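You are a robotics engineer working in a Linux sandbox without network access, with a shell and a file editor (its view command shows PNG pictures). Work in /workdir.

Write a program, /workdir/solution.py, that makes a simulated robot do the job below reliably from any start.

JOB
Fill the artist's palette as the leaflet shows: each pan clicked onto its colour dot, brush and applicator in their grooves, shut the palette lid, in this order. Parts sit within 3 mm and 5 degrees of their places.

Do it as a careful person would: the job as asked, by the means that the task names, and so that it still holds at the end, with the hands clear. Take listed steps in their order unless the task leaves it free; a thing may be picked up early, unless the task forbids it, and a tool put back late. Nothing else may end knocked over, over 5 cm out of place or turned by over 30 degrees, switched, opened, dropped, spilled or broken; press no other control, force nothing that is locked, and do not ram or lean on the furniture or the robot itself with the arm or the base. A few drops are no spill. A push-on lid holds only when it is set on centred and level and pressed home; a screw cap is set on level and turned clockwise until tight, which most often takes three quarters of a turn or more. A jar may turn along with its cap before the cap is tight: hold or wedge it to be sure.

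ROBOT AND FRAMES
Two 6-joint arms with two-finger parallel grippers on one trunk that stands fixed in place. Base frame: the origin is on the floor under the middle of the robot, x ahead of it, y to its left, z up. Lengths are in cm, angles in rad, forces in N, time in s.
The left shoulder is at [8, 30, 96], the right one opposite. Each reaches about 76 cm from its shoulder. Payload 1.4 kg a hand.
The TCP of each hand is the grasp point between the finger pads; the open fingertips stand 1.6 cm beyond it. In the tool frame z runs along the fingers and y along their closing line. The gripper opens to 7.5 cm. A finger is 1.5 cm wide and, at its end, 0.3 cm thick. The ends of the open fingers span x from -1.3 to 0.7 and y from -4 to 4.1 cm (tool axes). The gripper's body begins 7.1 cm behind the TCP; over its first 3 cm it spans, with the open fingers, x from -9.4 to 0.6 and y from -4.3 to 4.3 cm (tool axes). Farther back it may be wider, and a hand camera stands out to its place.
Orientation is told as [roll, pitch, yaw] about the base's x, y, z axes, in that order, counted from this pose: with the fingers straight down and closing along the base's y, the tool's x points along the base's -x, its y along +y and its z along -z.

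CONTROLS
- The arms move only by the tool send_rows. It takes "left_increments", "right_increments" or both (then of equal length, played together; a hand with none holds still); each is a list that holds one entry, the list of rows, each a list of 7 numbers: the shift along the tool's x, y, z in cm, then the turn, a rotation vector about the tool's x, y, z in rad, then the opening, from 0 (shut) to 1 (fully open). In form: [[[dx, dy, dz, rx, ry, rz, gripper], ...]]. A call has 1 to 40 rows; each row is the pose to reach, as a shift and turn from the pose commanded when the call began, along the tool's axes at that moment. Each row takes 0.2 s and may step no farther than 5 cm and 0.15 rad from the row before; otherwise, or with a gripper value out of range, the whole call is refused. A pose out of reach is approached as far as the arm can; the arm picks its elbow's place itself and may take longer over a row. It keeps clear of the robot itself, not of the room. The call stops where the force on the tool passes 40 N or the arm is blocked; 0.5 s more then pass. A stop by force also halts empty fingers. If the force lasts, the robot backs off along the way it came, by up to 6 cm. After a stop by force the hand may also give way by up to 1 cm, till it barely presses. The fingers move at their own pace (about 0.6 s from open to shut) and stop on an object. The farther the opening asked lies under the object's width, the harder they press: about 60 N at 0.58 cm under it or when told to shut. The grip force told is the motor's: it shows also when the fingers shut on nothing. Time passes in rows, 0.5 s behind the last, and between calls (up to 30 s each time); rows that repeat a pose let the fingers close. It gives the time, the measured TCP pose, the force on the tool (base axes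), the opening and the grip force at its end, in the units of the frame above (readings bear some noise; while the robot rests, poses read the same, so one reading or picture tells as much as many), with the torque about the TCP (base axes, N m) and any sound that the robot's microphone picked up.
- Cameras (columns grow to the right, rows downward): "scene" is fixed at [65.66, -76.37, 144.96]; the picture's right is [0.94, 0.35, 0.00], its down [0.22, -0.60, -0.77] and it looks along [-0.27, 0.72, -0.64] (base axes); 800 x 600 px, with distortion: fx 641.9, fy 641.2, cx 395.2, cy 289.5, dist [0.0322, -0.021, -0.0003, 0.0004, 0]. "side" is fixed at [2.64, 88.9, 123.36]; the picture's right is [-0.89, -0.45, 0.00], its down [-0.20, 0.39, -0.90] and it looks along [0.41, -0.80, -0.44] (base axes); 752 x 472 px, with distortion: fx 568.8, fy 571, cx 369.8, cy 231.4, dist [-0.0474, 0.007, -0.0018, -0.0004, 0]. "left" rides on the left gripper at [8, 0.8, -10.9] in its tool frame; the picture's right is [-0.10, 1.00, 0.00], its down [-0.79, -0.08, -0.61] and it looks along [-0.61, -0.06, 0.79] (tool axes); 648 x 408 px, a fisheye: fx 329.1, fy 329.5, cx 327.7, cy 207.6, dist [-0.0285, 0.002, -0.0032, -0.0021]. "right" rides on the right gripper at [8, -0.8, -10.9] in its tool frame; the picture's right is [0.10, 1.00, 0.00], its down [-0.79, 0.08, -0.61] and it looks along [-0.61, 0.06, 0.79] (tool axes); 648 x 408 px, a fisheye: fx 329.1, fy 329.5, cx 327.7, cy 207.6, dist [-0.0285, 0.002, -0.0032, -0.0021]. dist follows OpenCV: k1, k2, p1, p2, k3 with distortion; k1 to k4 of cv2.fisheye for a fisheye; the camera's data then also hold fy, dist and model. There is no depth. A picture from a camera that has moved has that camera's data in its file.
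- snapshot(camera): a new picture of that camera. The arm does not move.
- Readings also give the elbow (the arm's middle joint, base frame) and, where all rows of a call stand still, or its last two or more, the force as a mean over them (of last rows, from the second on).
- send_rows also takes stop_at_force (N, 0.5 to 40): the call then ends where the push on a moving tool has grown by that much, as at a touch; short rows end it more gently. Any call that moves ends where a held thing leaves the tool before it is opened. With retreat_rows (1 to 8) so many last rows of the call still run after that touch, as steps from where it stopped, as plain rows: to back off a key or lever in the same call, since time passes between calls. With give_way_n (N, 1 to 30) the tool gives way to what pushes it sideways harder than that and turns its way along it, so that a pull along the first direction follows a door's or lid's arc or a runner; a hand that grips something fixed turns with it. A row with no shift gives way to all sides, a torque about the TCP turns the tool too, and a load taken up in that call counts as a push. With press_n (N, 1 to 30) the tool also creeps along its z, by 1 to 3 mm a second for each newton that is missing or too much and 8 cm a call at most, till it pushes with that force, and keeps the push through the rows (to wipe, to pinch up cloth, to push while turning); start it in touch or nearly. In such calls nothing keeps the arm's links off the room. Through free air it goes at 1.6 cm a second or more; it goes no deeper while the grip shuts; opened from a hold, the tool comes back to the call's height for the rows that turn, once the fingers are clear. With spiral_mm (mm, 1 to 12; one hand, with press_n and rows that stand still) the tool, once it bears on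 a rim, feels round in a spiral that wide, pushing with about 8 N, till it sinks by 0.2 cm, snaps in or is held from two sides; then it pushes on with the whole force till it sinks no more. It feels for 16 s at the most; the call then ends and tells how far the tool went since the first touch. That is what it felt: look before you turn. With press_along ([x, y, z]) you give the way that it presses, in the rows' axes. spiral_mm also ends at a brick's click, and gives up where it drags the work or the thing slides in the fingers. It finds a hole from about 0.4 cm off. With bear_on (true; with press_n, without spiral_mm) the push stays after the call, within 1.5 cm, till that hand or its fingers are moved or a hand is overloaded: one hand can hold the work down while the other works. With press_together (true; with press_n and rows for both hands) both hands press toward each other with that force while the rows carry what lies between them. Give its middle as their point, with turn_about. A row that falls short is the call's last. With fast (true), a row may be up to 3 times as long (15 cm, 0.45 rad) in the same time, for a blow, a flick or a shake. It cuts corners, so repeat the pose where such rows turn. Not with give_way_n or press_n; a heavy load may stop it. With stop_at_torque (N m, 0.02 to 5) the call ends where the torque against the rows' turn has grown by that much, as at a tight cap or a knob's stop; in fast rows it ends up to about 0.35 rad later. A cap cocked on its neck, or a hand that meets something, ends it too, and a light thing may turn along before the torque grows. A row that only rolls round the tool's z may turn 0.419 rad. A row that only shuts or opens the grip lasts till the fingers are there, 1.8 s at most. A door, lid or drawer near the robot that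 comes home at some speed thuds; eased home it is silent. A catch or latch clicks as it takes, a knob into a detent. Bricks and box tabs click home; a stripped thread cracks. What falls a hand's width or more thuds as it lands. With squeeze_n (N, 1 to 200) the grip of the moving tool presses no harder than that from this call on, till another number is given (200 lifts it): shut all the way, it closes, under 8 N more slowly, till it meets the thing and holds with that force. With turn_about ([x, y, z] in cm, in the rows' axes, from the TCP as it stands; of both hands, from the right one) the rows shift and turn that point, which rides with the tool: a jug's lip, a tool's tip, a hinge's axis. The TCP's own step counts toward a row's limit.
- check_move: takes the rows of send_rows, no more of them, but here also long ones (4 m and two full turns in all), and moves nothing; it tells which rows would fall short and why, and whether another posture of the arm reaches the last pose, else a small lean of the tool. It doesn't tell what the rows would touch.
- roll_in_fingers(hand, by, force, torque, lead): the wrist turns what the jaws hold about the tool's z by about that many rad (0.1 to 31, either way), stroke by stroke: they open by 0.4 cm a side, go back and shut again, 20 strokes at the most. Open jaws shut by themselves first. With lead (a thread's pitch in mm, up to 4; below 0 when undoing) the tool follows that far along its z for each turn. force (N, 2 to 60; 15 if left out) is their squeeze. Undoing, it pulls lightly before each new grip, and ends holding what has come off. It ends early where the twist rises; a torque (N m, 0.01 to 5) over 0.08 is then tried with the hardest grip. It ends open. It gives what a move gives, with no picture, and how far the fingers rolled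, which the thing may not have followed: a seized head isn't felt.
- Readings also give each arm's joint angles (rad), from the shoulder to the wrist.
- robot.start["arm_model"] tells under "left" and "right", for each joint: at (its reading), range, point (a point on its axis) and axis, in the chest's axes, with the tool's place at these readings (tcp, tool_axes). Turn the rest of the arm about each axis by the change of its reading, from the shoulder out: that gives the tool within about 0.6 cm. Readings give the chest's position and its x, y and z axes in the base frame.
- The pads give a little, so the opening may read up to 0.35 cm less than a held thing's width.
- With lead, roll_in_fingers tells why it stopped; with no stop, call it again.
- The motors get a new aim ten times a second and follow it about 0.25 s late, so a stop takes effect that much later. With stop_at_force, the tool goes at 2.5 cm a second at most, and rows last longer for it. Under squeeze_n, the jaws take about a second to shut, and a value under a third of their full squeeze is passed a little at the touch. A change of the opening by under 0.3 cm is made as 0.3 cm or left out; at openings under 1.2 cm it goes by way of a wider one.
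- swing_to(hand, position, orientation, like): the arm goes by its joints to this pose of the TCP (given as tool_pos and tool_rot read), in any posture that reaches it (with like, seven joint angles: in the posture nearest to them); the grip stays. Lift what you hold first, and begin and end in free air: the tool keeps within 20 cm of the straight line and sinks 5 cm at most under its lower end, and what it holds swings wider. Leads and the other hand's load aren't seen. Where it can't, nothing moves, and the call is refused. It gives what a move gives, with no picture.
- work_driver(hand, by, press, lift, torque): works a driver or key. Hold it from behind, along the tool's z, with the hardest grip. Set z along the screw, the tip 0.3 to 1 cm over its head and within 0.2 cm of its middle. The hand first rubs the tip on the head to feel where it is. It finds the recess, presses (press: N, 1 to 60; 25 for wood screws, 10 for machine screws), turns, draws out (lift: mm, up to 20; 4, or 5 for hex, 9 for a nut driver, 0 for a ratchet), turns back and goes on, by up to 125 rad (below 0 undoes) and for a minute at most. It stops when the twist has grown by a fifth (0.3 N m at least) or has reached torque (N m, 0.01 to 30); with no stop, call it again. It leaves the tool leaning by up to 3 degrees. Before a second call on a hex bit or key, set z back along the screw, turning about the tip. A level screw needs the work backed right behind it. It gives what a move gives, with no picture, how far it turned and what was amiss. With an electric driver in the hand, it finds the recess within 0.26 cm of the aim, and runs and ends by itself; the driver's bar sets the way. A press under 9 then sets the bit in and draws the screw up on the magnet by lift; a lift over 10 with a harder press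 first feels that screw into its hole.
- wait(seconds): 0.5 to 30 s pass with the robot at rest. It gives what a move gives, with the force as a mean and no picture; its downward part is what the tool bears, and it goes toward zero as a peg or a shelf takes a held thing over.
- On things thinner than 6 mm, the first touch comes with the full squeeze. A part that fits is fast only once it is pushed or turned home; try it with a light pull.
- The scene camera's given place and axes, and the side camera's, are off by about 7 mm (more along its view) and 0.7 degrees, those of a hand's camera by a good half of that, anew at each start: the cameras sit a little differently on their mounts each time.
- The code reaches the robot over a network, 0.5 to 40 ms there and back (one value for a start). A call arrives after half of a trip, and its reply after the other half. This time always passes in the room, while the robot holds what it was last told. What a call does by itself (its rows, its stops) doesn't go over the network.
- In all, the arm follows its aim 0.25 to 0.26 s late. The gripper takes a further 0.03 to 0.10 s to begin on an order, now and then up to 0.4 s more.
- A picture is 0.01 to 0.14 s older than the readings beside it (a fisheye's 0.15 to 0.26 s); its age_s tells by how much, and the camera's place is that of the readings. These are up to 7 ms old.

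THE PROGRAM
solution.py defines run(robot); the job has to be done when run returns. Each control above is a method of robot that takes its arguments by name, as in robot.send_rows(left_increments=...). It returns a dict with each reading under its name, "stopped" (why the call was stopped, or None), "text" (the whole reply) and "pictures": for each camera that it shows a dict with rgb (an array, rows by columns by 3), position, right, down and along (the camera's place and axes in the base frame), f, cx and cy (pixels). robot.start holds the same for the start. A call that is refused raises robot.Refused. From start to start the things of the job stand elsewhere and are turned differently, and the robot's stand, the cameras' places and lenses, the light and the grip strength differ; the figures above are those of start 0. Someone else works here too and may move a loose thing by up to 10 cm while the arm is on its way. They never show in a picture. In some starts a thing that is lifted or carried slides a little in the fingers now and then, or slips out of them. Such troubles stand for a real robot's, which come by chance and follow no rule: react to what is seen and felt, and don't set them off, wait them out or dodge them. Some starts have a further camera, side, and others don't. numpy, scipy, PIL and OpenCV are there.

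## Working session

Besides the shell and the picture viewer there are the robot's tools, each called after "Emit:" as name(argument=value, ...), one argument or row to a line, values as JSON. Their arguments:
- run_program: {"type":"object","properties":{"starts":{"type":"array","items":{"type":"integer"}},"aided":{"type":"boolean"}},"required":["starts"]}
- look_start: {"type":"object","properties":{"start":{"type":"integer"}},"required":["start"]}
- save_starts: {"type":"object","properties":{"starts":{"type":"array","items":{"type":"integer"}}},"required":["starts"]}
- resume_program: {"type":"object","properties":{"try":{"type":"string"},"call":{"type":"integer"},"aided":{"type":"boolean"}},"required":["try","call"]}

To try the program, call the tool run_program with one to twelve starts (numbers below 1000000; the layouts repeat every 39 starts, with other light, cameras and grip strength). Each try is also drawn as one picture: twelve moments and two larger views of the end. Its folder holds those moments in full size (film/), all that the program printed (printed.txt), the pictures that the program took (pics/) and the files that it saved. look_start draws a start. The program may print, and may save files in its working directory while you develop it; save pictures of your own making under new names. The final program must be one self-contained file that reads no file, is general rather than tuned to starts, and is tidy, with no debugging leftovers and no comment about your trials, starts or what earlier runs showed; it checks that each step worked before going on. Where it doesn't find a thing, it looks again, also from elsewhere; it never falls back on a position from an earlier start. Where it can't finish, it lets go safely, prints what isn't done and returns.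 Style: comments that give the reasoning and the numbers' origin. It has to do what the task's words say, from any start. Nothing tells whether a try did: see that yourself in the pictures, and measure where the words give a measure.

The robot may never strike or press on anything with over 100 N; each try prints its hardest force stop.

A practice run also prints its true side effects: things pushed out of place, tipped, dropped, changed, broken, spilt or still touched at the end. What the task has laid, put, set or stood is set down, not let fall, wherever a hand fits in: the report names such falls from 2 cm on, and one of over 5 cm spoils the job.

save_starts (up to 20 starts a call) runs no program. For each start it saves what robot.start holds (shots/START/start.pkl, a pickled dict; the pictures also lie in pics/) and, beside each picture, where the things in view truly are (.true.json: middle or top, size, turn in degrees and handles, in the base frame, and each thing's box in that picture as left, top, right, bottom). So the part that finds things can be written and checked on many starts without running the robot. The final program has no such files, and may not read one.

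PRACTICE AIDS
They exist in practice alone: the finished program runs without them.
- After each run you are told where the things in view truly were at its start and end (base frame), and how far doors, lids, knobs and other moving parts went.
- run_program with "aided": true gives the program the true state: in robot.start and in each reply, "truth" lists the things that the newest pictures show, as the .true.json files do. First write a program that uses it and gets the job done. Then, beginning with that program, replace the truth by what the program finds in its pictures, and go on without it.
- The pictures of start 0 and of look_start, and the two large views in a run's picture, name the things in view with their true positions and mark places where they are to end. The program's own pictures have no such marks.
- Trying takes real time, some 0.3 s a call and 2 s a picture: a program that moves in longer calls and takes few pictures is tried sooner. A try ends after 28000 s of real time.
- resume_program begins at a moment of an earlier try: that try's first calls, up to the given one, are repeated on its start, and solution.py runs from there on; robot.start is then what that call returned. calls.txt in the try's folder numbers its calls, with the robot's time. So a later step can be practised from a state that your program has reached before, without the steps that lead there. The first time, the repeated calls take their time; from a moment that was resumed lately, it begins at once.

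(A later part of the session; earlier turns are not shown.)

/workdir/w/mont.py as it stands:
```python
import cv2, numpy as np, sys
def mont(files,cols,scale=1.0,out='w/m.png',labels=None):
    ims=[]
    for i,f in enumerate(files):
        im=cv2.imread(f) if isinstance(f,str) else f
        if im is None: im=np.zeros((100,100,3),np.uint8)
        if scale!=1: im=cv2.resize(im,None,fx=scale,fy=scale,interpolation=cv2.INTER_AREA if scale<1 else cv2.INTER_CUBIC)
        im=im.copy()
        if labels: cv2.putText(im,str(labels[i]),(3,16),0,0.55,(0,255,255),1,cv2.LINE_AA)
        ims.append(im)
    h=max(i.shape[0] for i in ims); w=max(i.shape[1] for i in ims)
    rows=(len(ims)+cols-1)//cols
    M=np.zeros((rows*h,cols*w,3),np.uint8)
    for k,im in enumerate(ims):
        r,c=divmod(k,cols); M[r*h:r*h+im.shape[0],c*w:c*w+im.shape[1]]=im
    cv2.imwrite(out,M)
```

View /workdir/w/m0.png

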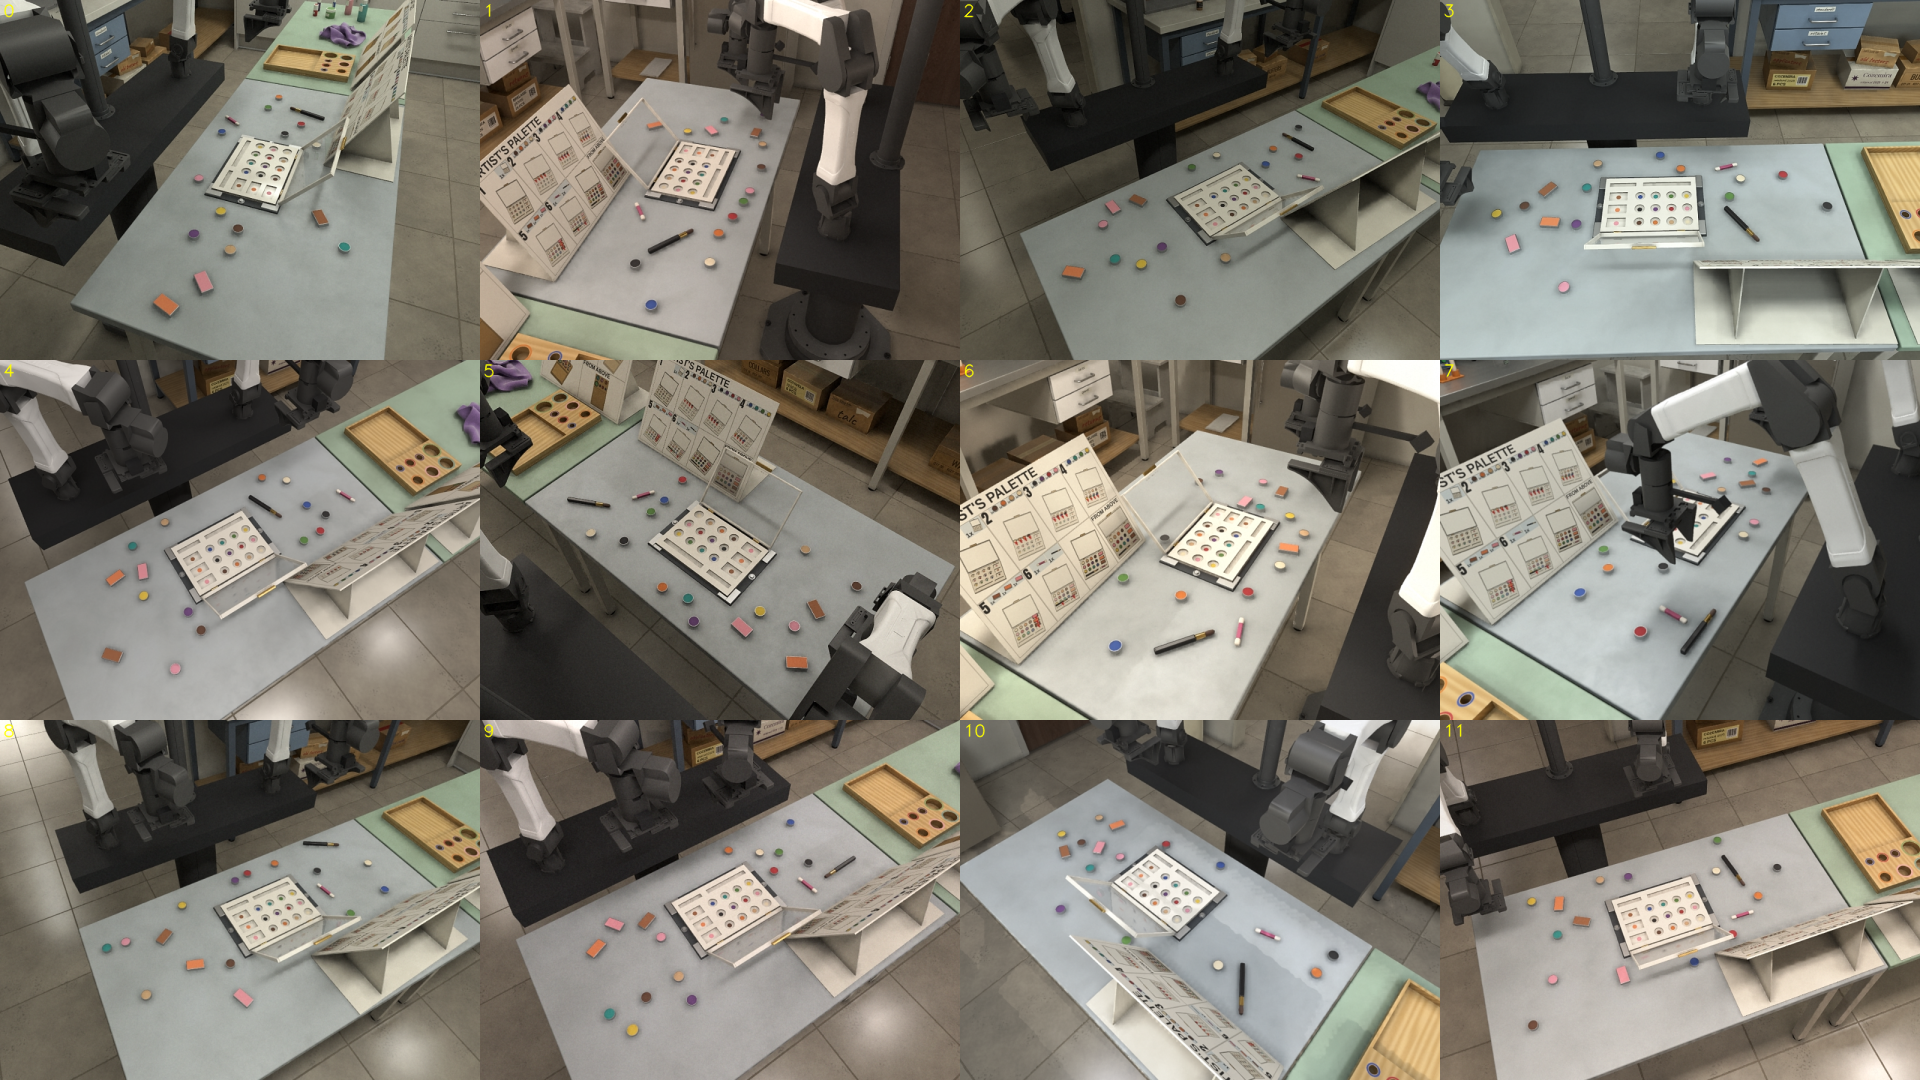

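View /workdir/w/c0.png

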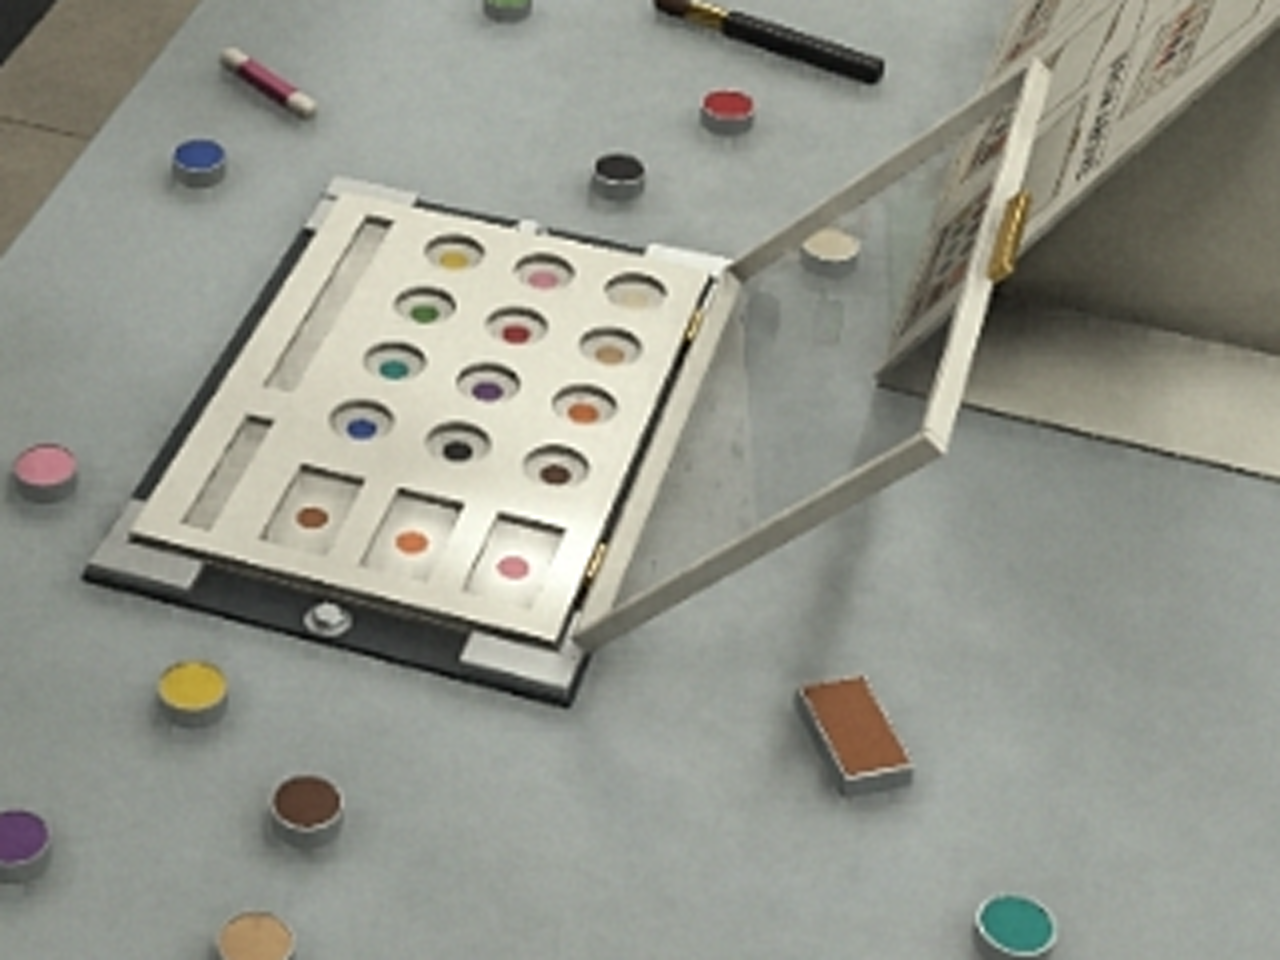

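View /workdir/w/c1.png

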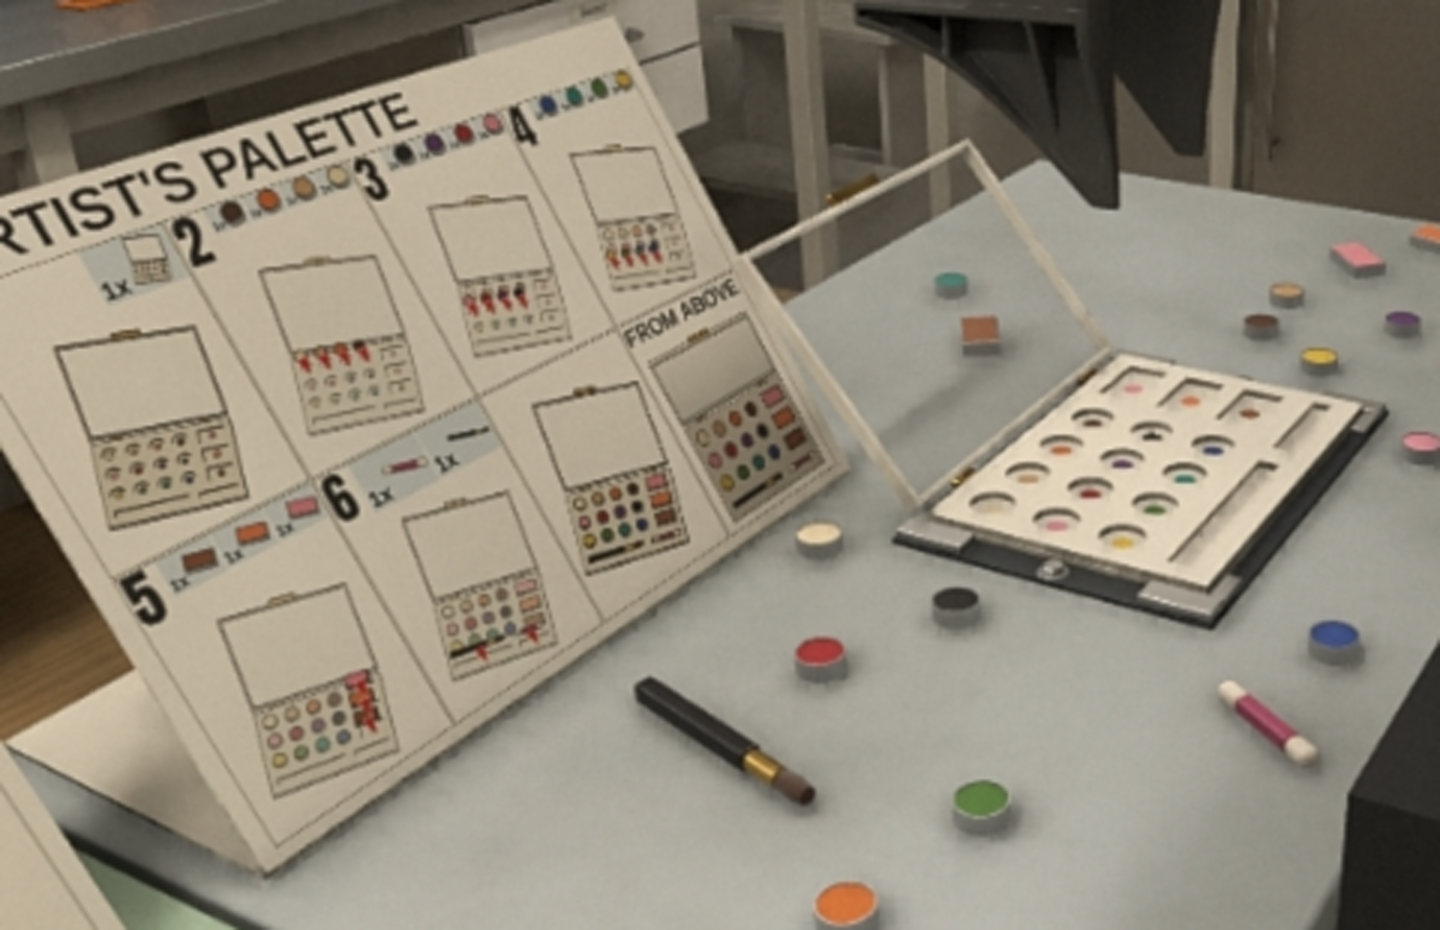

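```bash
cd /workdir; cat > w/stat.py <<'E'
import json,glob,pickle,numpy as np
T={}
for i in range(40):
    d={}
    for f in glob.glob(f'shots/{i}/pics/*.true.json'):
        j=json.load(open(f))
        for k in j:
            if k not in('time_s','things'): print(k)
        for t in j['things']: d[t['name']]=t
    T[i]=d
names=sorted({n for d in T.values() for n in d})
for n in names:
    c=np.array([T[i][n]['centre'] for i in T if n in T[i]])
    s=[T[i][n] for i in T if n in T[i]][0]
    print(n,len(c),c.min(0),c.max(0),s['size'],[k for k in s if k not in('name','centre','size','yaw','tilt','foot_top_z','box')])
for i in range(40):
    s=pickle.load(open(f'shots/{i}/start.pkl','rb'))
    print(i,len(T[i]),s['left_tool_pos'],s['right_tool_pos'],s['chest position'],list(s['pictures']),s['pictures']['scene']['position'],s['pictures']['scene']['f'],s['pictures']['left']['f'],s['pictures']['left']['rgb'].shape, T[i]['pink eye shadow pan']['foot_top_z'] if 'pink eye shadow pan' in T[i] else None)
pickle.dump(T,open('w/T.pkl','wb'))
E
python3 w/stat.py
```

```text
beige eye shadow pan 40 [ 21.6 -38.2  74.5] [70.3  3.3 74.5] [2.6, 2.6, 1.1] []
black eye shadow pan 40 [23.6 12.  74.5] [64.6 62.  74.5] [2.6, 2.6, 1.1] []
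blue eye shadow pan 40 [18.7 -7.1 74.5] [69.6 53.4 74.5] [2.6, 2.6, 1.1] []
brown eye shadow pan 40 [ 26.4 -42.9  74.5] [71.6  3.5 74.5] [2.6, 2.6, 1.1] []
cream eye shadow pan 40 [18.6  3.7 74.5] [60.2 50.9 74.5] [2.6, 2.6, 1.1] []
green eye shadow pan 40 [19.2 -5.5 74.5] [65.2 54.1 74.5] [2.6, 2.6, 1.1] []
orange blusher pan 40 [ 25.6 -52.7  74.5] [73.5  2.6 74.5] [4.8, 2.7, 1.1] []
orange eye shadow pan 40 [ 20.3 -12.5  74.5] [63.7 52.2 74.5] [2.6, 2.6, 1.1] []
palette brush 40 [29.8 19.9 74.6] [59.  56.7 74.6] [13.0, 1.2, 1.2] []
pink blusher pan 40 [ 23.7 -51.4  74.5] [74.3  3.1 74.5] [4.8, 2.7, 1.1] []
pink eye shadow pan 40 [ 21.3 -43.7  74.5] [70.  23.8 74.5] [2.6, 2.6, 1.1] []
purple eye shadow pan 40 [ 21.8 -40.9  74.5] [74.8  9.7 74.5] [2.6, 2.6, 1.1] []
red eye shadow pan 40 [ 23.1 -14.4  74.5] [65.3 61.4 74.5] [2.6, 2.6, 1.1] []
shadow applicator 40 [22.1  2.7 74.5] [64.7 53.6 74.5] [7.0, 1.1, 1.0] []
teal eye shadow pan 40 [ 21.2 -43.1  74.5] [68.5 18.5 74.5] [2.6, 2.6, 1.1] []
yellow eye shadow pan 40 [ 23.3 -52.6  74.5] [72.5 12.7 74.5] [2.6, 2.6, 1.1] []
0 16 [30.65, 30.02, 103.27] [25.96, -46.1, 103.27] [-0.03, 0.01, 95.99] ['scene', 'right', 'left', 'side'] [ 65.66 -76.37 144.96] 641.9 329.1 (408, 648, 3) [74.0, 75.1]
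1 16 [24.86, 11.21, 103.21] [39.64, -30.19, 88.41] [-0.01, 0.0, 96.01] ['scene', 'right', 'left', 'side'] [  9.13 112.26 161.12] 820.0 329.1 (408, 648, 3) [74.0, 75.1]
2 16 [30.68, 29.99, 103.28] [22.88, -49.6, 103.24] [-0.01, 0.01, 95.99] ['scene', 'right', 'left', 'side'] [105.96 -53.08 149.24] 592.6 329.1 (408, 648, 3) [74.0, 75.1]
3 16 [26.72, 28.95, 103.26] [39.73, -30.18, 88.39] [0.01, 0.0, 96.02] ['scene', 'right', 'left', 'side'] [ 98.49  21.71 160.94] 655.5 329.1 (408, 648, 3) [74.0, 75.1]
4 16 [30.59, 30.0, 103.23] [23.91, -13.09, 103.35] [-0.0, -0.0, 95.99] ['scene', 'right', 'left', 'side'] [ 86.08 -21.15 168.9 ] 594.9 329.1 (408, 648, 3) [74.0, 75.1]
5 16 [21.65, 50.37, 103.28] [39.66, -29.97, 88.37] [0.03, 0.0, 96.01] ['scene', 'right', 'left', 'side'] [  4.01 -25.78 169.15] 708.3 329.1 (408, 648, 3) [74.0, 75.1]
6 16 [23.85, 13.47, 103.33] [39.33, -29.95, 88.39] [-0.0, 0.01, 96.01] ['scene', 'right', 'left', 'side'] [ 15.82  79.76 145.86] 715.2 329.1 (408, 648, 3) [74.0, 75.1]
7 16 [39.91, 30.21, 88.35] [39.69, -30.24, 88.37] [-0.0, 0.01, 95.99] ['scene', 'right', 'left', 'side'] [  7.85  85.72 140.58] 682.5 329.1 (408, 648, 3) [74.0, 75.1]
8 16 [30.6, 29.86, 103.18] [27.7, -18.58, 103.25] [-0.01, -0.01, 96.02] ['scene', 'right', 'left', 'side'] [ 96.5  -34.35 159.41] 579.8 329.1 (408, 648, 3) [74.0, 75.1]
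9 16 [24.48, 12.34, 103.29] [24.49, -11.89, 103.24] [-0.01, -0.0, 96.0] ['scene', 'right', 'left', 'side'] [ 81.83 -28.64 162.32] 616.8 329.1 (408, 648, 3) [74.0, 75.1]
10 16 [30.7, 30.01, 103.3] [28.12, -17.94, 103.25] [0.0, 0.0, 96.0] ['scene', 'right', 'left', 'side'] [ 84.34  49.43 158.96] 614.3 329.1 (408, 648, 3) [74.0, 75.1]
11 16 [27.06, 20.07, 103.32] [39.54, -30.05, 88.4] [-0.01, -0.01, 96.0] ['scene', 'right', 'left', 'side'] [123.08  -5.58 198.8 ] 820.0 329.1 (408, 648, 3) [74.0, 75.1]
12 16 [28.3, 17.69, 103.25] [39.73, -30.02, 88.4] [0.01, -0.01, 96.0] ['scene', 'right', 'left', 'side'] [ 30.33  71.5  164.71] 653.2 329.1 (408, 648, 3) [74.0, 75.1]
13 16 [30.62, 29.99, 103.28] [28.08, -27.75, 103.33] [0.0, 0.01, 95.99] ['scene', 'right', 'left', 'side'] [ 67.87  56.4  153.94] 546.4 329.1 (408, 648, 3) [74.0, 75.1]
14 16 [28.53, 17.34, 103.19] [39.77, -30.02, 88.4] [0.0, 0.0, 96.01] ['scene', 'right', 'left', 'side'] [102.64 -16.86 168.97] 629.0 329.1 (408, 648, 3) [74.0, 75.1]
15 16 [23.88, 13.16, 103.35] [39.7, -30.21, 88.4] [-0.0, 0.01, 95.98] ['scene', 'right', 'left', 'side'] [122.41  46.9  186.82] 820.0 329.1 (408, 648, 3) [74.0, 75.1]
16 16 [27.39, 19.3, 103.28] [39.68, -30.06, 88.39] [-0.01, 0.03, 96.0] ['scene', 'right', 'left', 'side'] [-21.74 140.61 192.86] 820.0 329.1 (408, 648, 3) [74.0, 75.1]
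17 16 [28.28, 17.89, 103.26] [39.64, -29.96, 88.38] [-0.01, 0.02, 95.99] ['scene', 'right', 'left', 'side'] [ 94.86  21.1  166.73] 630.3 329.1 (408, 648, 3) [74.0, 75.1]
18 16 [27.59, 18.52, 103.29] [39.75, -30.03, 88.37] [-0.02, -0.0, 96.02] ['scene', 'right', 'left', 'side'] [100.29 101.4  162.64] 820.0 329.1 (408, 648, 3) [74.0, 75.1]
19 16 [24.31, 48.1, 103.08] [39.76, -29.98, 88.37] [-0.01, 0.02, 96.0] ['scene', 'right', 'left', 'side'] [ 74.78  57.41 169.61] 525.8 329.1 (408, 648, 3) [74.0, 75.1]
20 16 [39.77, 30.22, 88.43] [39.84, -30.19, 88.39] [-0.01, 0.01, 96.01] ['scene', 'right', 'left', 'side'] [ 89.25 -73.98 138.68] 633.5 329.1 (408, 648, 3) [74.0, 75.1]
21 16 [30.66, 30.12, 103.04] [24.09, -12.75, 103.3] [-0.0, 0.01, 96.0] ['scene', 'right', 'left', 'side'] [ 89.08  22.03 169.09] 651.0 329.1 (408, 648, 3) [74.0, 75.1]
22 16 [24.08, 13.09, 103.32] [39.75, -30.0, 88.36] [-0.01, -0.0, 95.99] ['scene', 'right', 'left', 'side'] [113.11   8.39 152.86] 637.8 329.1 (408, 648, 3) [74.0, 75.1]
23 16 [30.48, 25.07, 103.26] [39.81, -29.93, 88.36] [0.0, 0.01, 95.99] ['scene', 'right', 'left', 'side'] [ 87.22  -9.   167.46] 621.8 329.1 (408, 648, 3) [74.0, 75.1]
24 16 [27.62, 18.65, 103.29] [39.45, -30.19, 88.41] [0.02, -0.0, 95.99] ['scene', 'right', 'left', 'side'] [ 98.41 -43.24 144.75] 634.5 329.1 (408, 648, 3) [74.0, 75.1]
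25 16 [30.61, 30.04, 103.28] [24.41, -12.7, 103.47] [-0.01, -0.02, 95.99] ['scene', 'right', 'left', 'side'] [ 79.01  30.16 170.24] 684.7 329.1 (408, 648, 3) [74.0, 75.1]
26 16 [39.74, 29.93, 88.38] [39.73, -30.21, 88.4] [-0.0, -0.01, 96.0] ['scene', 'right', 'left', 'side'] [101.76  26.3  171.97] 593.7 329.1 (408, 648, 3) [74.0, 75.1]
27 16 [28.11, 18.02, 103.27] [39.76, -30.11, 88.36] [0.01, -0.01, 96.0] ['scene', 'right', 'left', 'side'] [ 84.29  48.97 167.52] 583.1 329.1 (408, 648, 3) [74.0, 75.1]
28 16 [39.9, 30.08, 88.37] [39.58, -30.22, 88.41] [-0.01, 0.01, 95.99] ['scene', 'right', 'left', 'side'] [ 75.13 -36.28 166.2 ] 572.8 329.1 (408, 648, 3) [74.0, 75.1]
29 16 [25.42, 46.97, 102.92] [39.53, -30.2, 88.39] [-0.01, 0.01, 95.99] ['scene', 'right', 'left', 'side'] [103.56  22.38 161.48] 710.7 329.1 (408, 648, 3) [74.0, 75.1]
30 16 [30.63, 29.99, 103.14] [24.76, -11.64, 103.24] [-0.01, -0.0, 96.02] ['scene', 'right', 'left', 'side'] [ 71.8   80.02 141.37] 614.5 329.1 (408, 648, 3) [74.0, 75.1]
31 16 [23.78, 13.34, 103.35] [39.67, -30.21, 88.38] [-0.01, -0.01, 96.01] ['scene', 'right', 'left', 'side'] [ 16.82  83.56 148.16] 696.6 329.1 (408, 648, 3) [74.0, 75.1]
32 16 [30.56, 30.21, 103.12] [23.5, -13.73, 103.28] [0.01, -0.01, 96.0] ['scene', 'right', 'left', 'side'] [ 98.48  51.47 194.51] 820.0 329.1 (408, 648, 3) [74.0, 75.1]
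33 16 [30.57, 30.0, 103.28] [25.63, -46.4, 103.35] [-0.0, 0.01, 96.01] ['scene', 'right', 'left', 'side'] [ 51.96 -80.46 147.21] 677.2 329.1 (408, 648, 3) [74.0, 75.1]
34 16 [23.44, 13.97, 103.45] [39.73, -29.96, 88.38] [0.01, -0.01, 95.99] ['scene', 'right', 'left', 'side'] [ 96.69  28.02 166.01] 629.5 329.1 (408, 648, 3) [74.0, 75.1]
35 16 [24.74, 11.57, 103.23] [25.22, -47.11, 103.13] [0.01, 0.02, 95.99] ['scene', 'right', 'left', 'side'] [ 81.   -56.36 158.16] 632.4 329.1 (408, 648, 3) [74.0, 75.1]
36 16 [30.62, 30.02, 103.18] [24.58, -47.42, 103.19] [-0.01, 0.0, 95.99] ['scene', 'right', 'left', 'side'] [111.71  35.93 150.24] 663.4 329.1 (408, 648, 3) [74.0, 75.1]
37 16 [30.61, 29.99, 103.08] [24.46, -12.59, 103.32] [0.02, -0.01, 96.01] ['scene', 'right', 'left', 'side'] [ 76.18 -43.56 171.9 ] 607.3 329.1 (408, 648, 3) [74.0, 75.1]
38 16 [30.6, 30.01, 103.26] [27.84, -18.53, 103.28] [0.01, -0.01, 96.0] ['scene', 'right', 'left', 'side'] [ 95.91 -40.3  149.92] 643.2 329.1 (408, 648, 3) [74.0, 75.1]
39 16 [24.97, 11.25, 103.21] [39.75, -30.2, 88.4] [-0.01, 0.01, 96.01] ['scene', 'right', 'left', 'side'] [102.91 -17.81 160.66] 646.5 329.1 (408, 648, 3) [74.0, 75.1]
```

```bash
cd /workdir; cat > w/geo.py <<'E'
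import numpy as np, cv2, pickle
def proj(cam,P):
    P=np.asarray(P,float); d=P-cam['position']
    x=d@cam['right']; y=d@cam['down']; z=d@cam['along']
    k=cam['dist']
    if cam['model']=='fisheye':
        r=np.hypot(x,y)+1e-12; th=np.arctan2(r,z); t2=th*th
        s=th*(1+t2*(k[0]+t2*(k[1]+t2*(k[2]+t2*k[3]))))/r
        a,b=x*s,y*s
    else:
        a,b=x/z,y/z; r2=a*a+b*b; q=1+r2*(k[0]+r2*(k[1]+r2*k[4]))
        a,b=a*q+2*k[2]*a*b+k[3]*(r2+2*a*a), b*q+k[2]*(r2+2*b*b)+2*k[3]*a*b
    return np.stack([cam['f']*a+cam['cx'],cam['fy']*b+cam['cy']],-1)
def top(cam,z=75.1,x0=10,x1=90,y0=-65,y1=75,s=5):
    # robot at the bottom, +y to the left
    xs=x1-np.arange(int((x1-x0)*s))/s; ys=y1-np.arange(int((y1-y0)*s))/s
    X,Y=np.meshgrid(xs,ys,indexing='ij')
    uv=proj(cam,np.stack([X,Y,np.full_like(X,z)],-1)).astype(np.float32)
    return cv2.remap(cam['rgb'][...,::-1].copy(),uv[...,0],uv[...,1],cv2.INTER_CUBIC)
def load(i): return pickle.load(open(f'/workdir/shots/{i}/start.pkl','rb'))
E
python3 -c "
import sys; sys.path.insert(0,'w')
from mont import *; from geo import *
for b in range(2):
  ims=[top(load(i)['pictures']['scene'],s=3.5) for i in range(b*20,b*20+20)]
  mont(ims,4,1,f'w/m{b}.png',list(range(b*20,b*20+20)))
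"
```

```text
(no output)
```

View /workdir/w/m0.png

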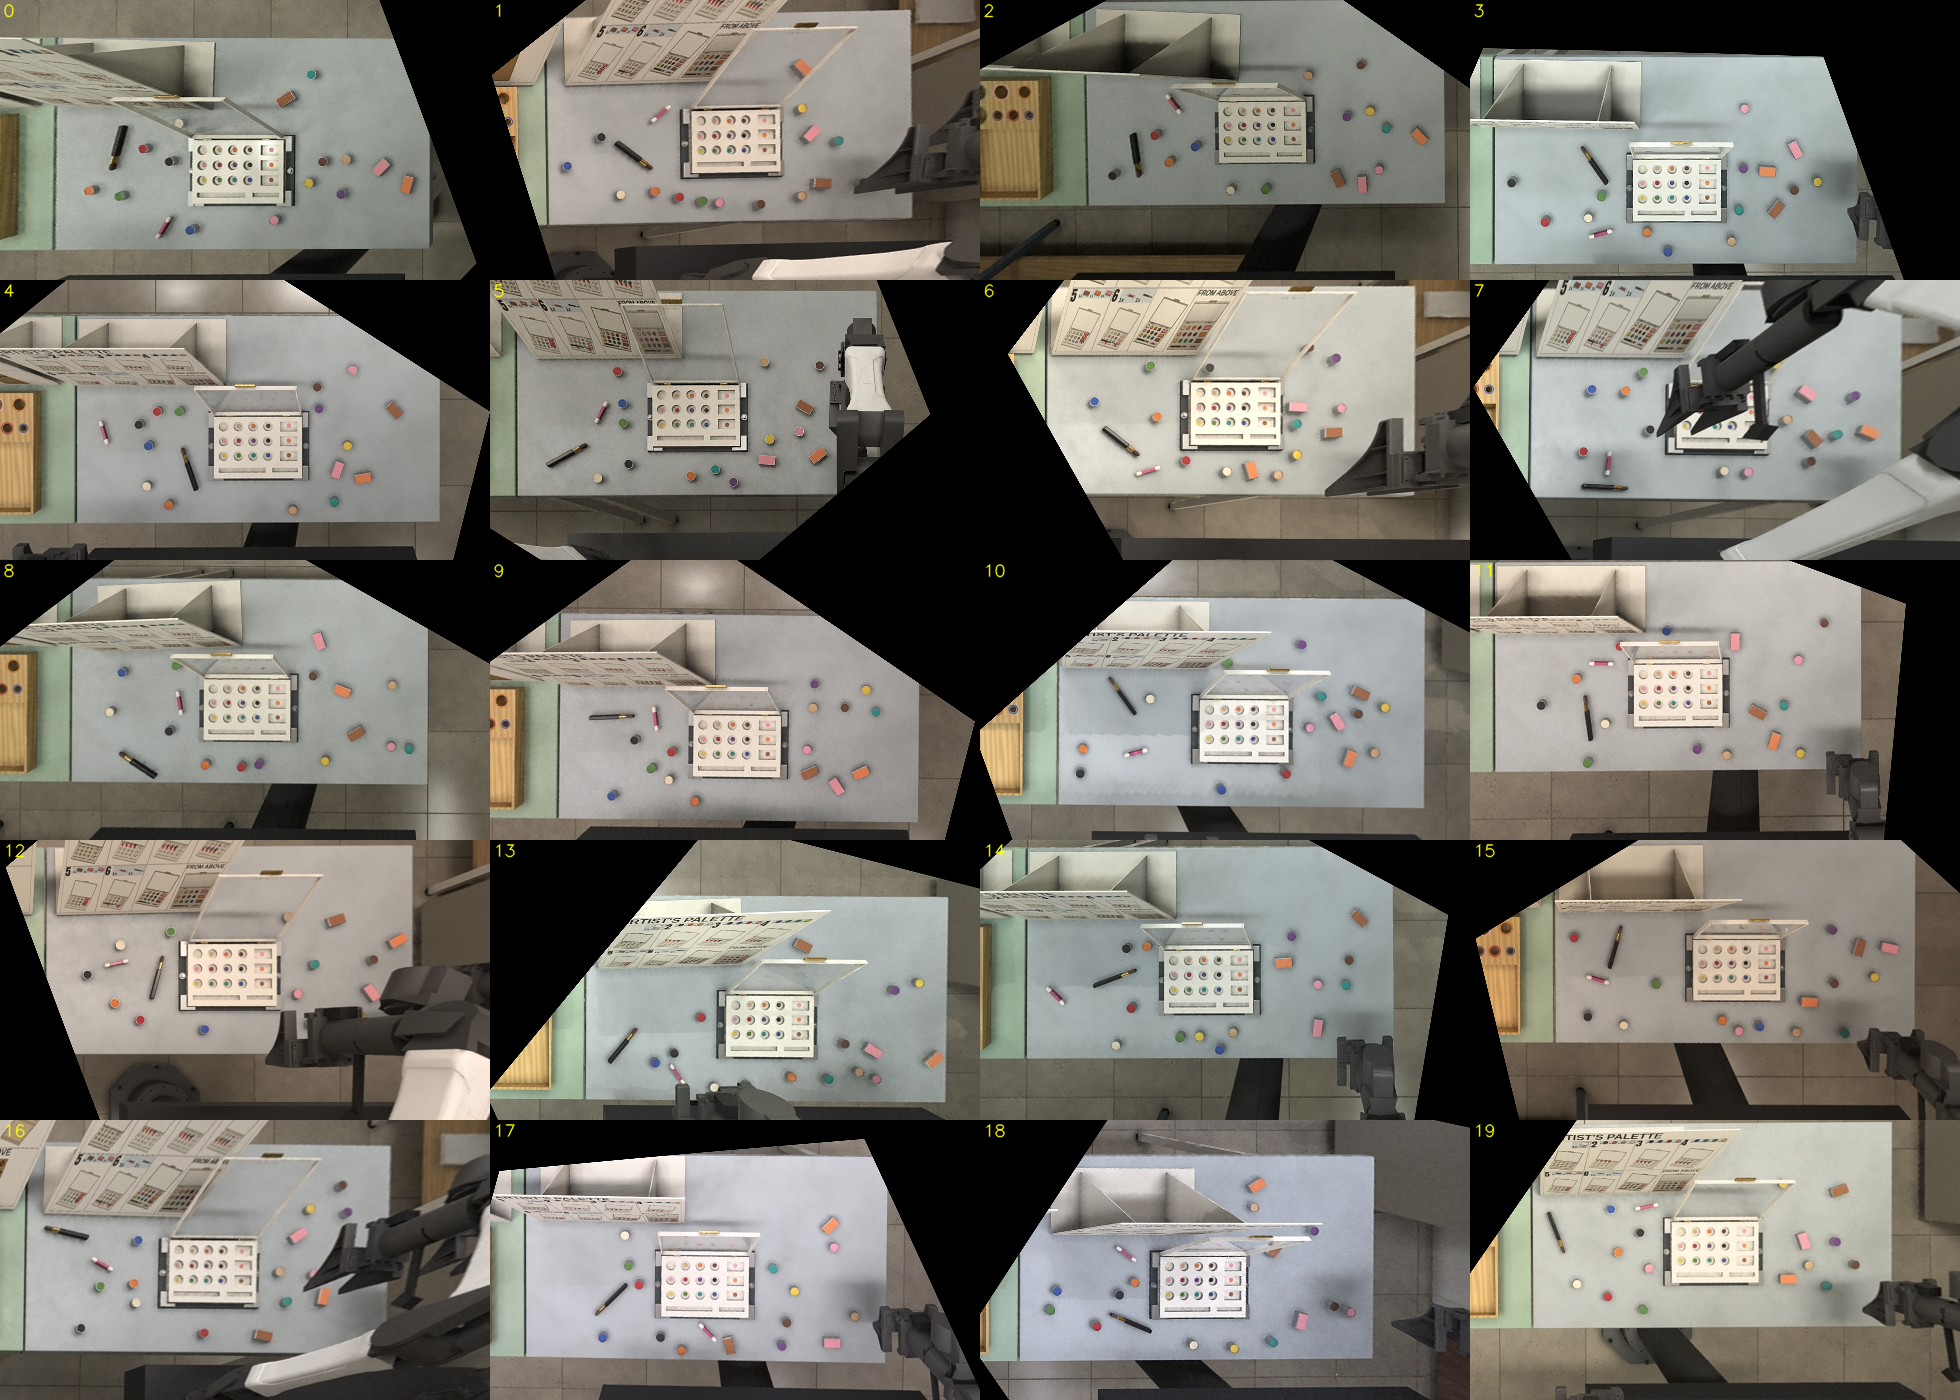

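View /workdir/w/m1.png

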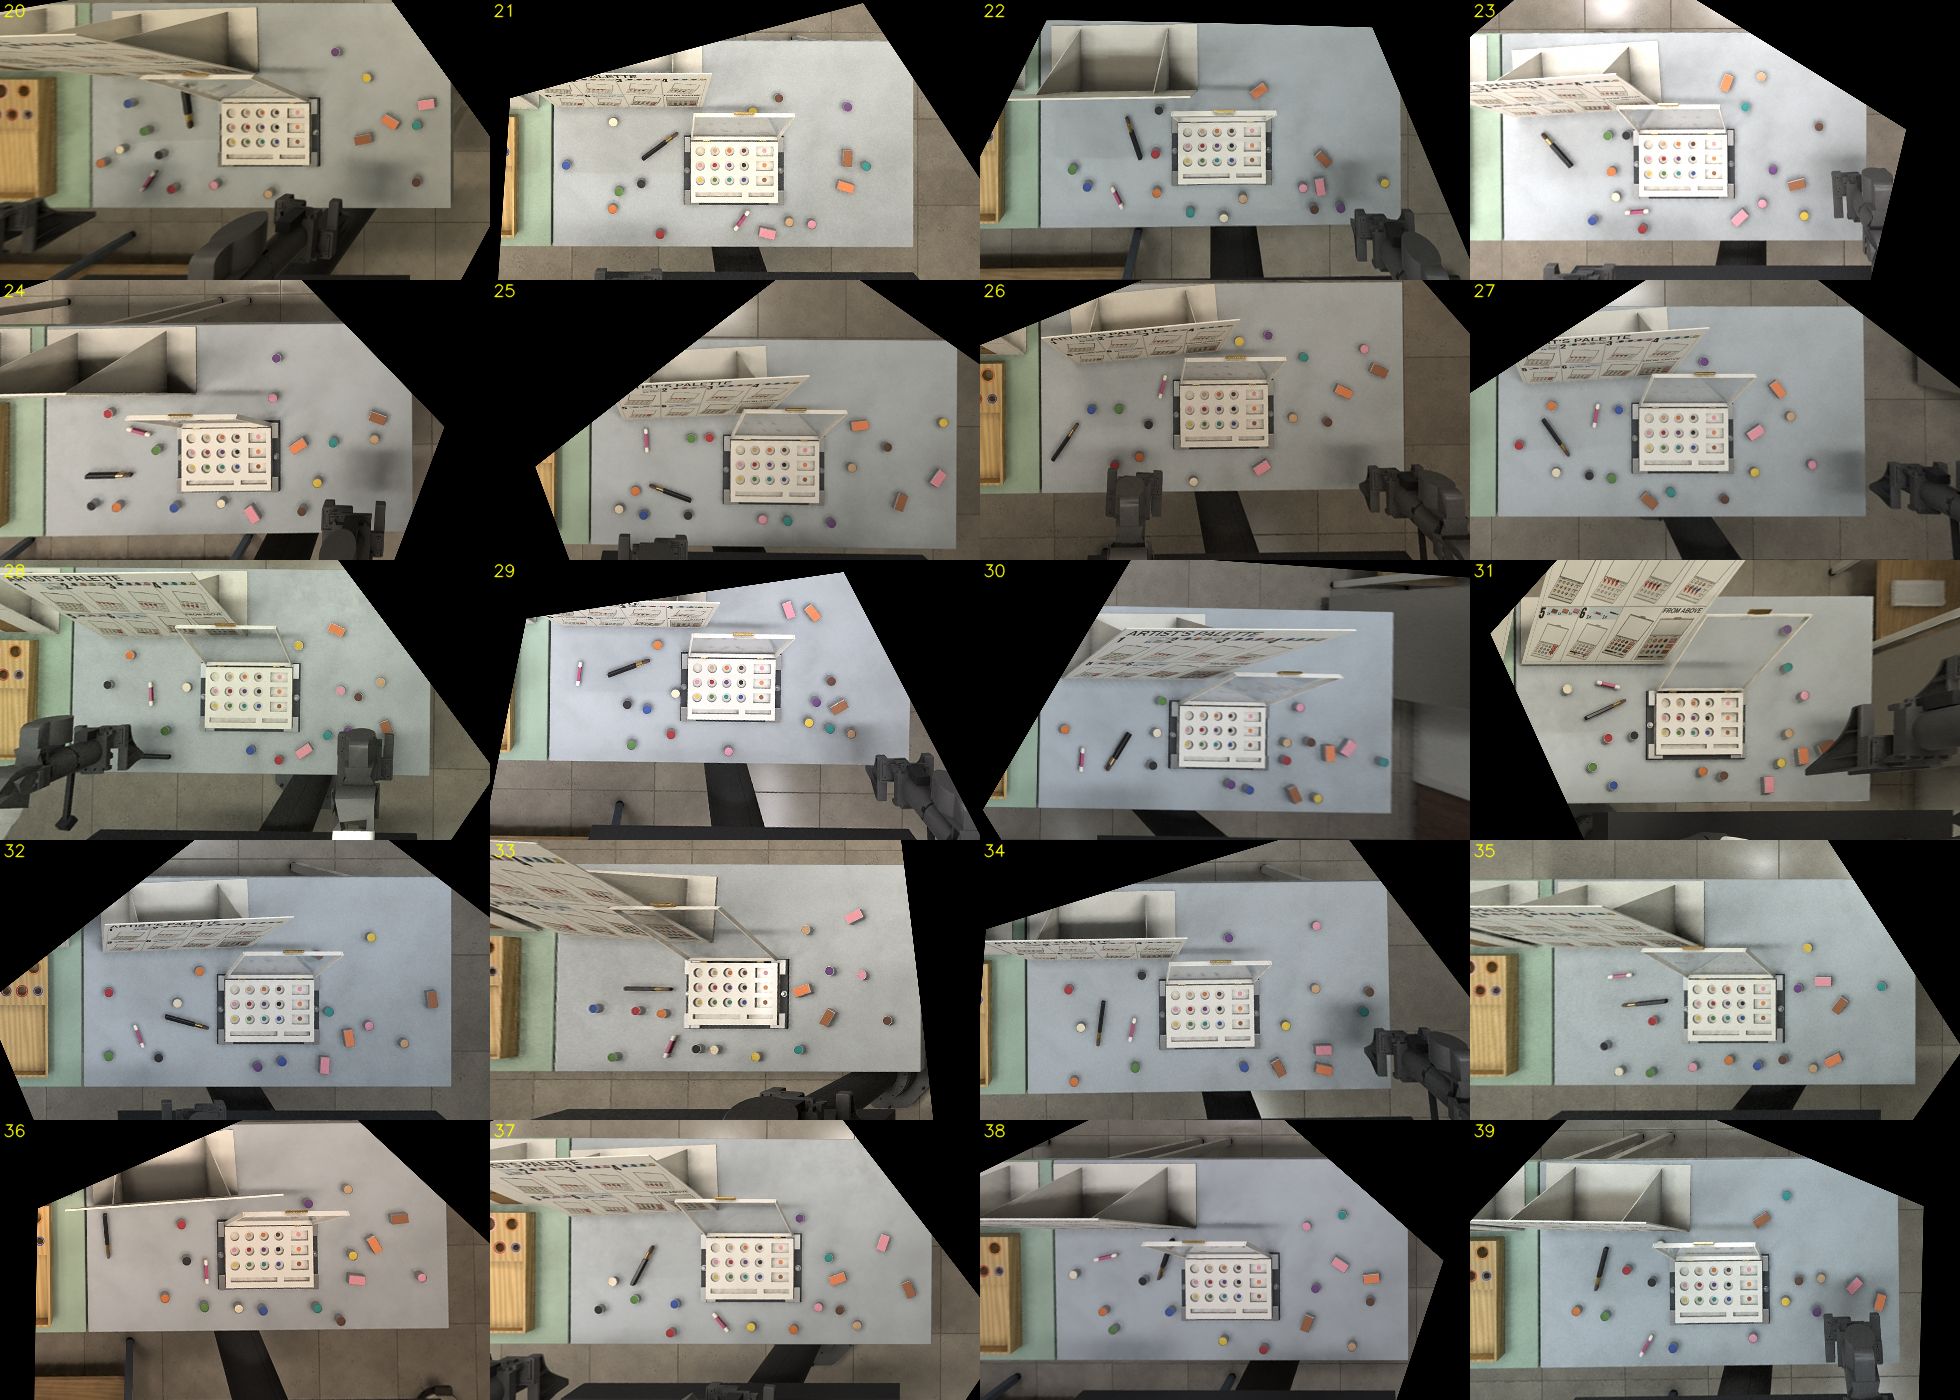

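```bash
cd /workdir; cat > w/xlib.py <<'E'
import numpy as np, cv2, pickle, time
from scipy.spatial.transform import Rotation as Rot
R0=np.diag([-1.,1.,-1.])
def rpy2R(r): return Rot.from_euler('xyz',r).as_matrix()@R0
def R2rpy(R): return Rot.from_matrix(R@R0).as_euler('xyz')
LOG=[]
class Arm:
    def __init__(s,robot,name):
        s.r=robot; s.n=name; s.rep=robot.start
        s.cp=np.array(s.rep[name+'_tool_pos']); s.cR=rpy2R(s.rep[name+'_tool_rot']); s.g=s.rep[name+'_opening']/7.5
        s.g=min(1,s.g)
    @property
    def p(s): return np.array(s.rep[s.n+'_tool_pos'])
    @property
    def R(s): return rpy2R(s.rep[s.n+'_tool_rot'])
    def log(s,tag,rep):
        s.rep=rep
        LOG.append((tag,s.n,s.cp.copy(),s.cR.copy(),{k:v for k,v in rep.items() if k!='pictures'}))
        print(f"{tag:10s} t={rep['clock']:.1f} cmd={s.cp.round(2)} err={(s.p-s.cp).round(2)} rerr={np.degrees(Rot.from_matrix(s.R@s.cR.T).as_rotvec()).round(1)} F={rep[s.n+'_contact_force']} o={rep[s.n+'_opening']} ff={rep[s.n+'_finger_force']} stop={rep['stopped']} pics={list(rep.get('pictures',{}))}")
    def go(s,p=None,R=None,g=None,step=4.,rstep=0.14,hold=0,tag='go',n=None,**kw):
        p=s.cp if p is None else np.array(p,float); R=s.cR if R is None else R
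        if g is not None: s.g=g
        d=s.cR.T@(p-s.cp); rv=Rot.from_matrix(s.cR.T@R).as_rotvec()
        if n is None: n=max(1,int(np.ceil(np.linalg.norm(d)/step)),int(np.ceil(np.linalg.norm(rv)/rstep)))
        rows=[[*map(float,d*k/n),*map(float,rv*k/n),float(s.g)] for k in range(1,n+1)]
        rows+=[rows[-1]]*hold
        rep=s.r.send_rows(**{s.n+'_increments':[rows]},**kw)
        s.cp=p.copy(); s.cR=R.copy()
        s.log(tag,rep)
        return rep
    def sync(s): s.cp=s.p; s.cR=s.R
def snap(robot,c,tag=''):
    rep=robot.snapshot(camera=c)
    LOG.append(('snap',c,tag,None,rep))
    return rep['pictures'][c]
def save(): pickle.dump(LOG,open('log.pkl','wb'))
E
cat > w/x1.py <<'E'
def run(robot):
    L=Arm(robot,'left'); Rr=Arm(robot,'right')
    print(dir(robot))
    rep=L.go([35,15,95],rpy2R([0,0,0])); print(rep['text']); print(list(rep))
    snap(robot,'left')
    L.go([38,7,85],rpy2R([0,0,0])); snap(robot,'left'); snap(robot,'side'); snap(robot,'scene')
    L.go([36,7,80],rpy2R([0,0,0])); snap(robot,'left')
    L.go(g=0.35,hold=3); snap(robot,'left');snap(robot,'side')
    L.go(g=0.0,hold=3); snap(robot,'left');snap(robot,'side'); snap(robot,'scene')
    L.go([36,7,84],rpy2R([0,0,0]),g=1)
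    L.go([42,7,84],rpy2R([0,-0.5,0])); snap(robot,'left');snap(robot,'side'); snap(robot,'scene')
    L.go([42,7,84],rpy2R([0,0,-1.57])); snap(robot,'left');snap(robot,'side'); snap(robot,'scene')
    L.go([42,0,80],rpy2R([0,0,-1.57])); snap(robot,'left');snap(robot,'side'); snap(robot,'scene')
    for k in range(6):
        L.go(L.cp+[0.1,0,0],tag='x+')
    for k in range(6):
        L.go(L.cp+[-0.1,0,0],tag='x-')
    for k in range(6):
        L.go(L.cp+[0,0.1,0],tag='y+')
    for k in range(6):
        L.go(L.cp+[0,-0.1,0],tag='y-')
    for k in range(6):
        L.go(L.cp+[0,0,0.1],tag='z+')
    for k in range(6):
        L.go(L.cp+[0,0,-0.1],tag='z-')
    rep=robot.wait(seconds=2); L.log('wait',rep); print(rep['text'])
    rep=robot.check_move(left_increments=[[[0,0,-10,0,0,0,1],[0,0,-30,0,0,0,1],[-50,0,-30,0,0,0,1]]]); print(rep)
    save()
E
cat w/xlib.py w/x1.py > solution.py
```

```text
(no output)
```

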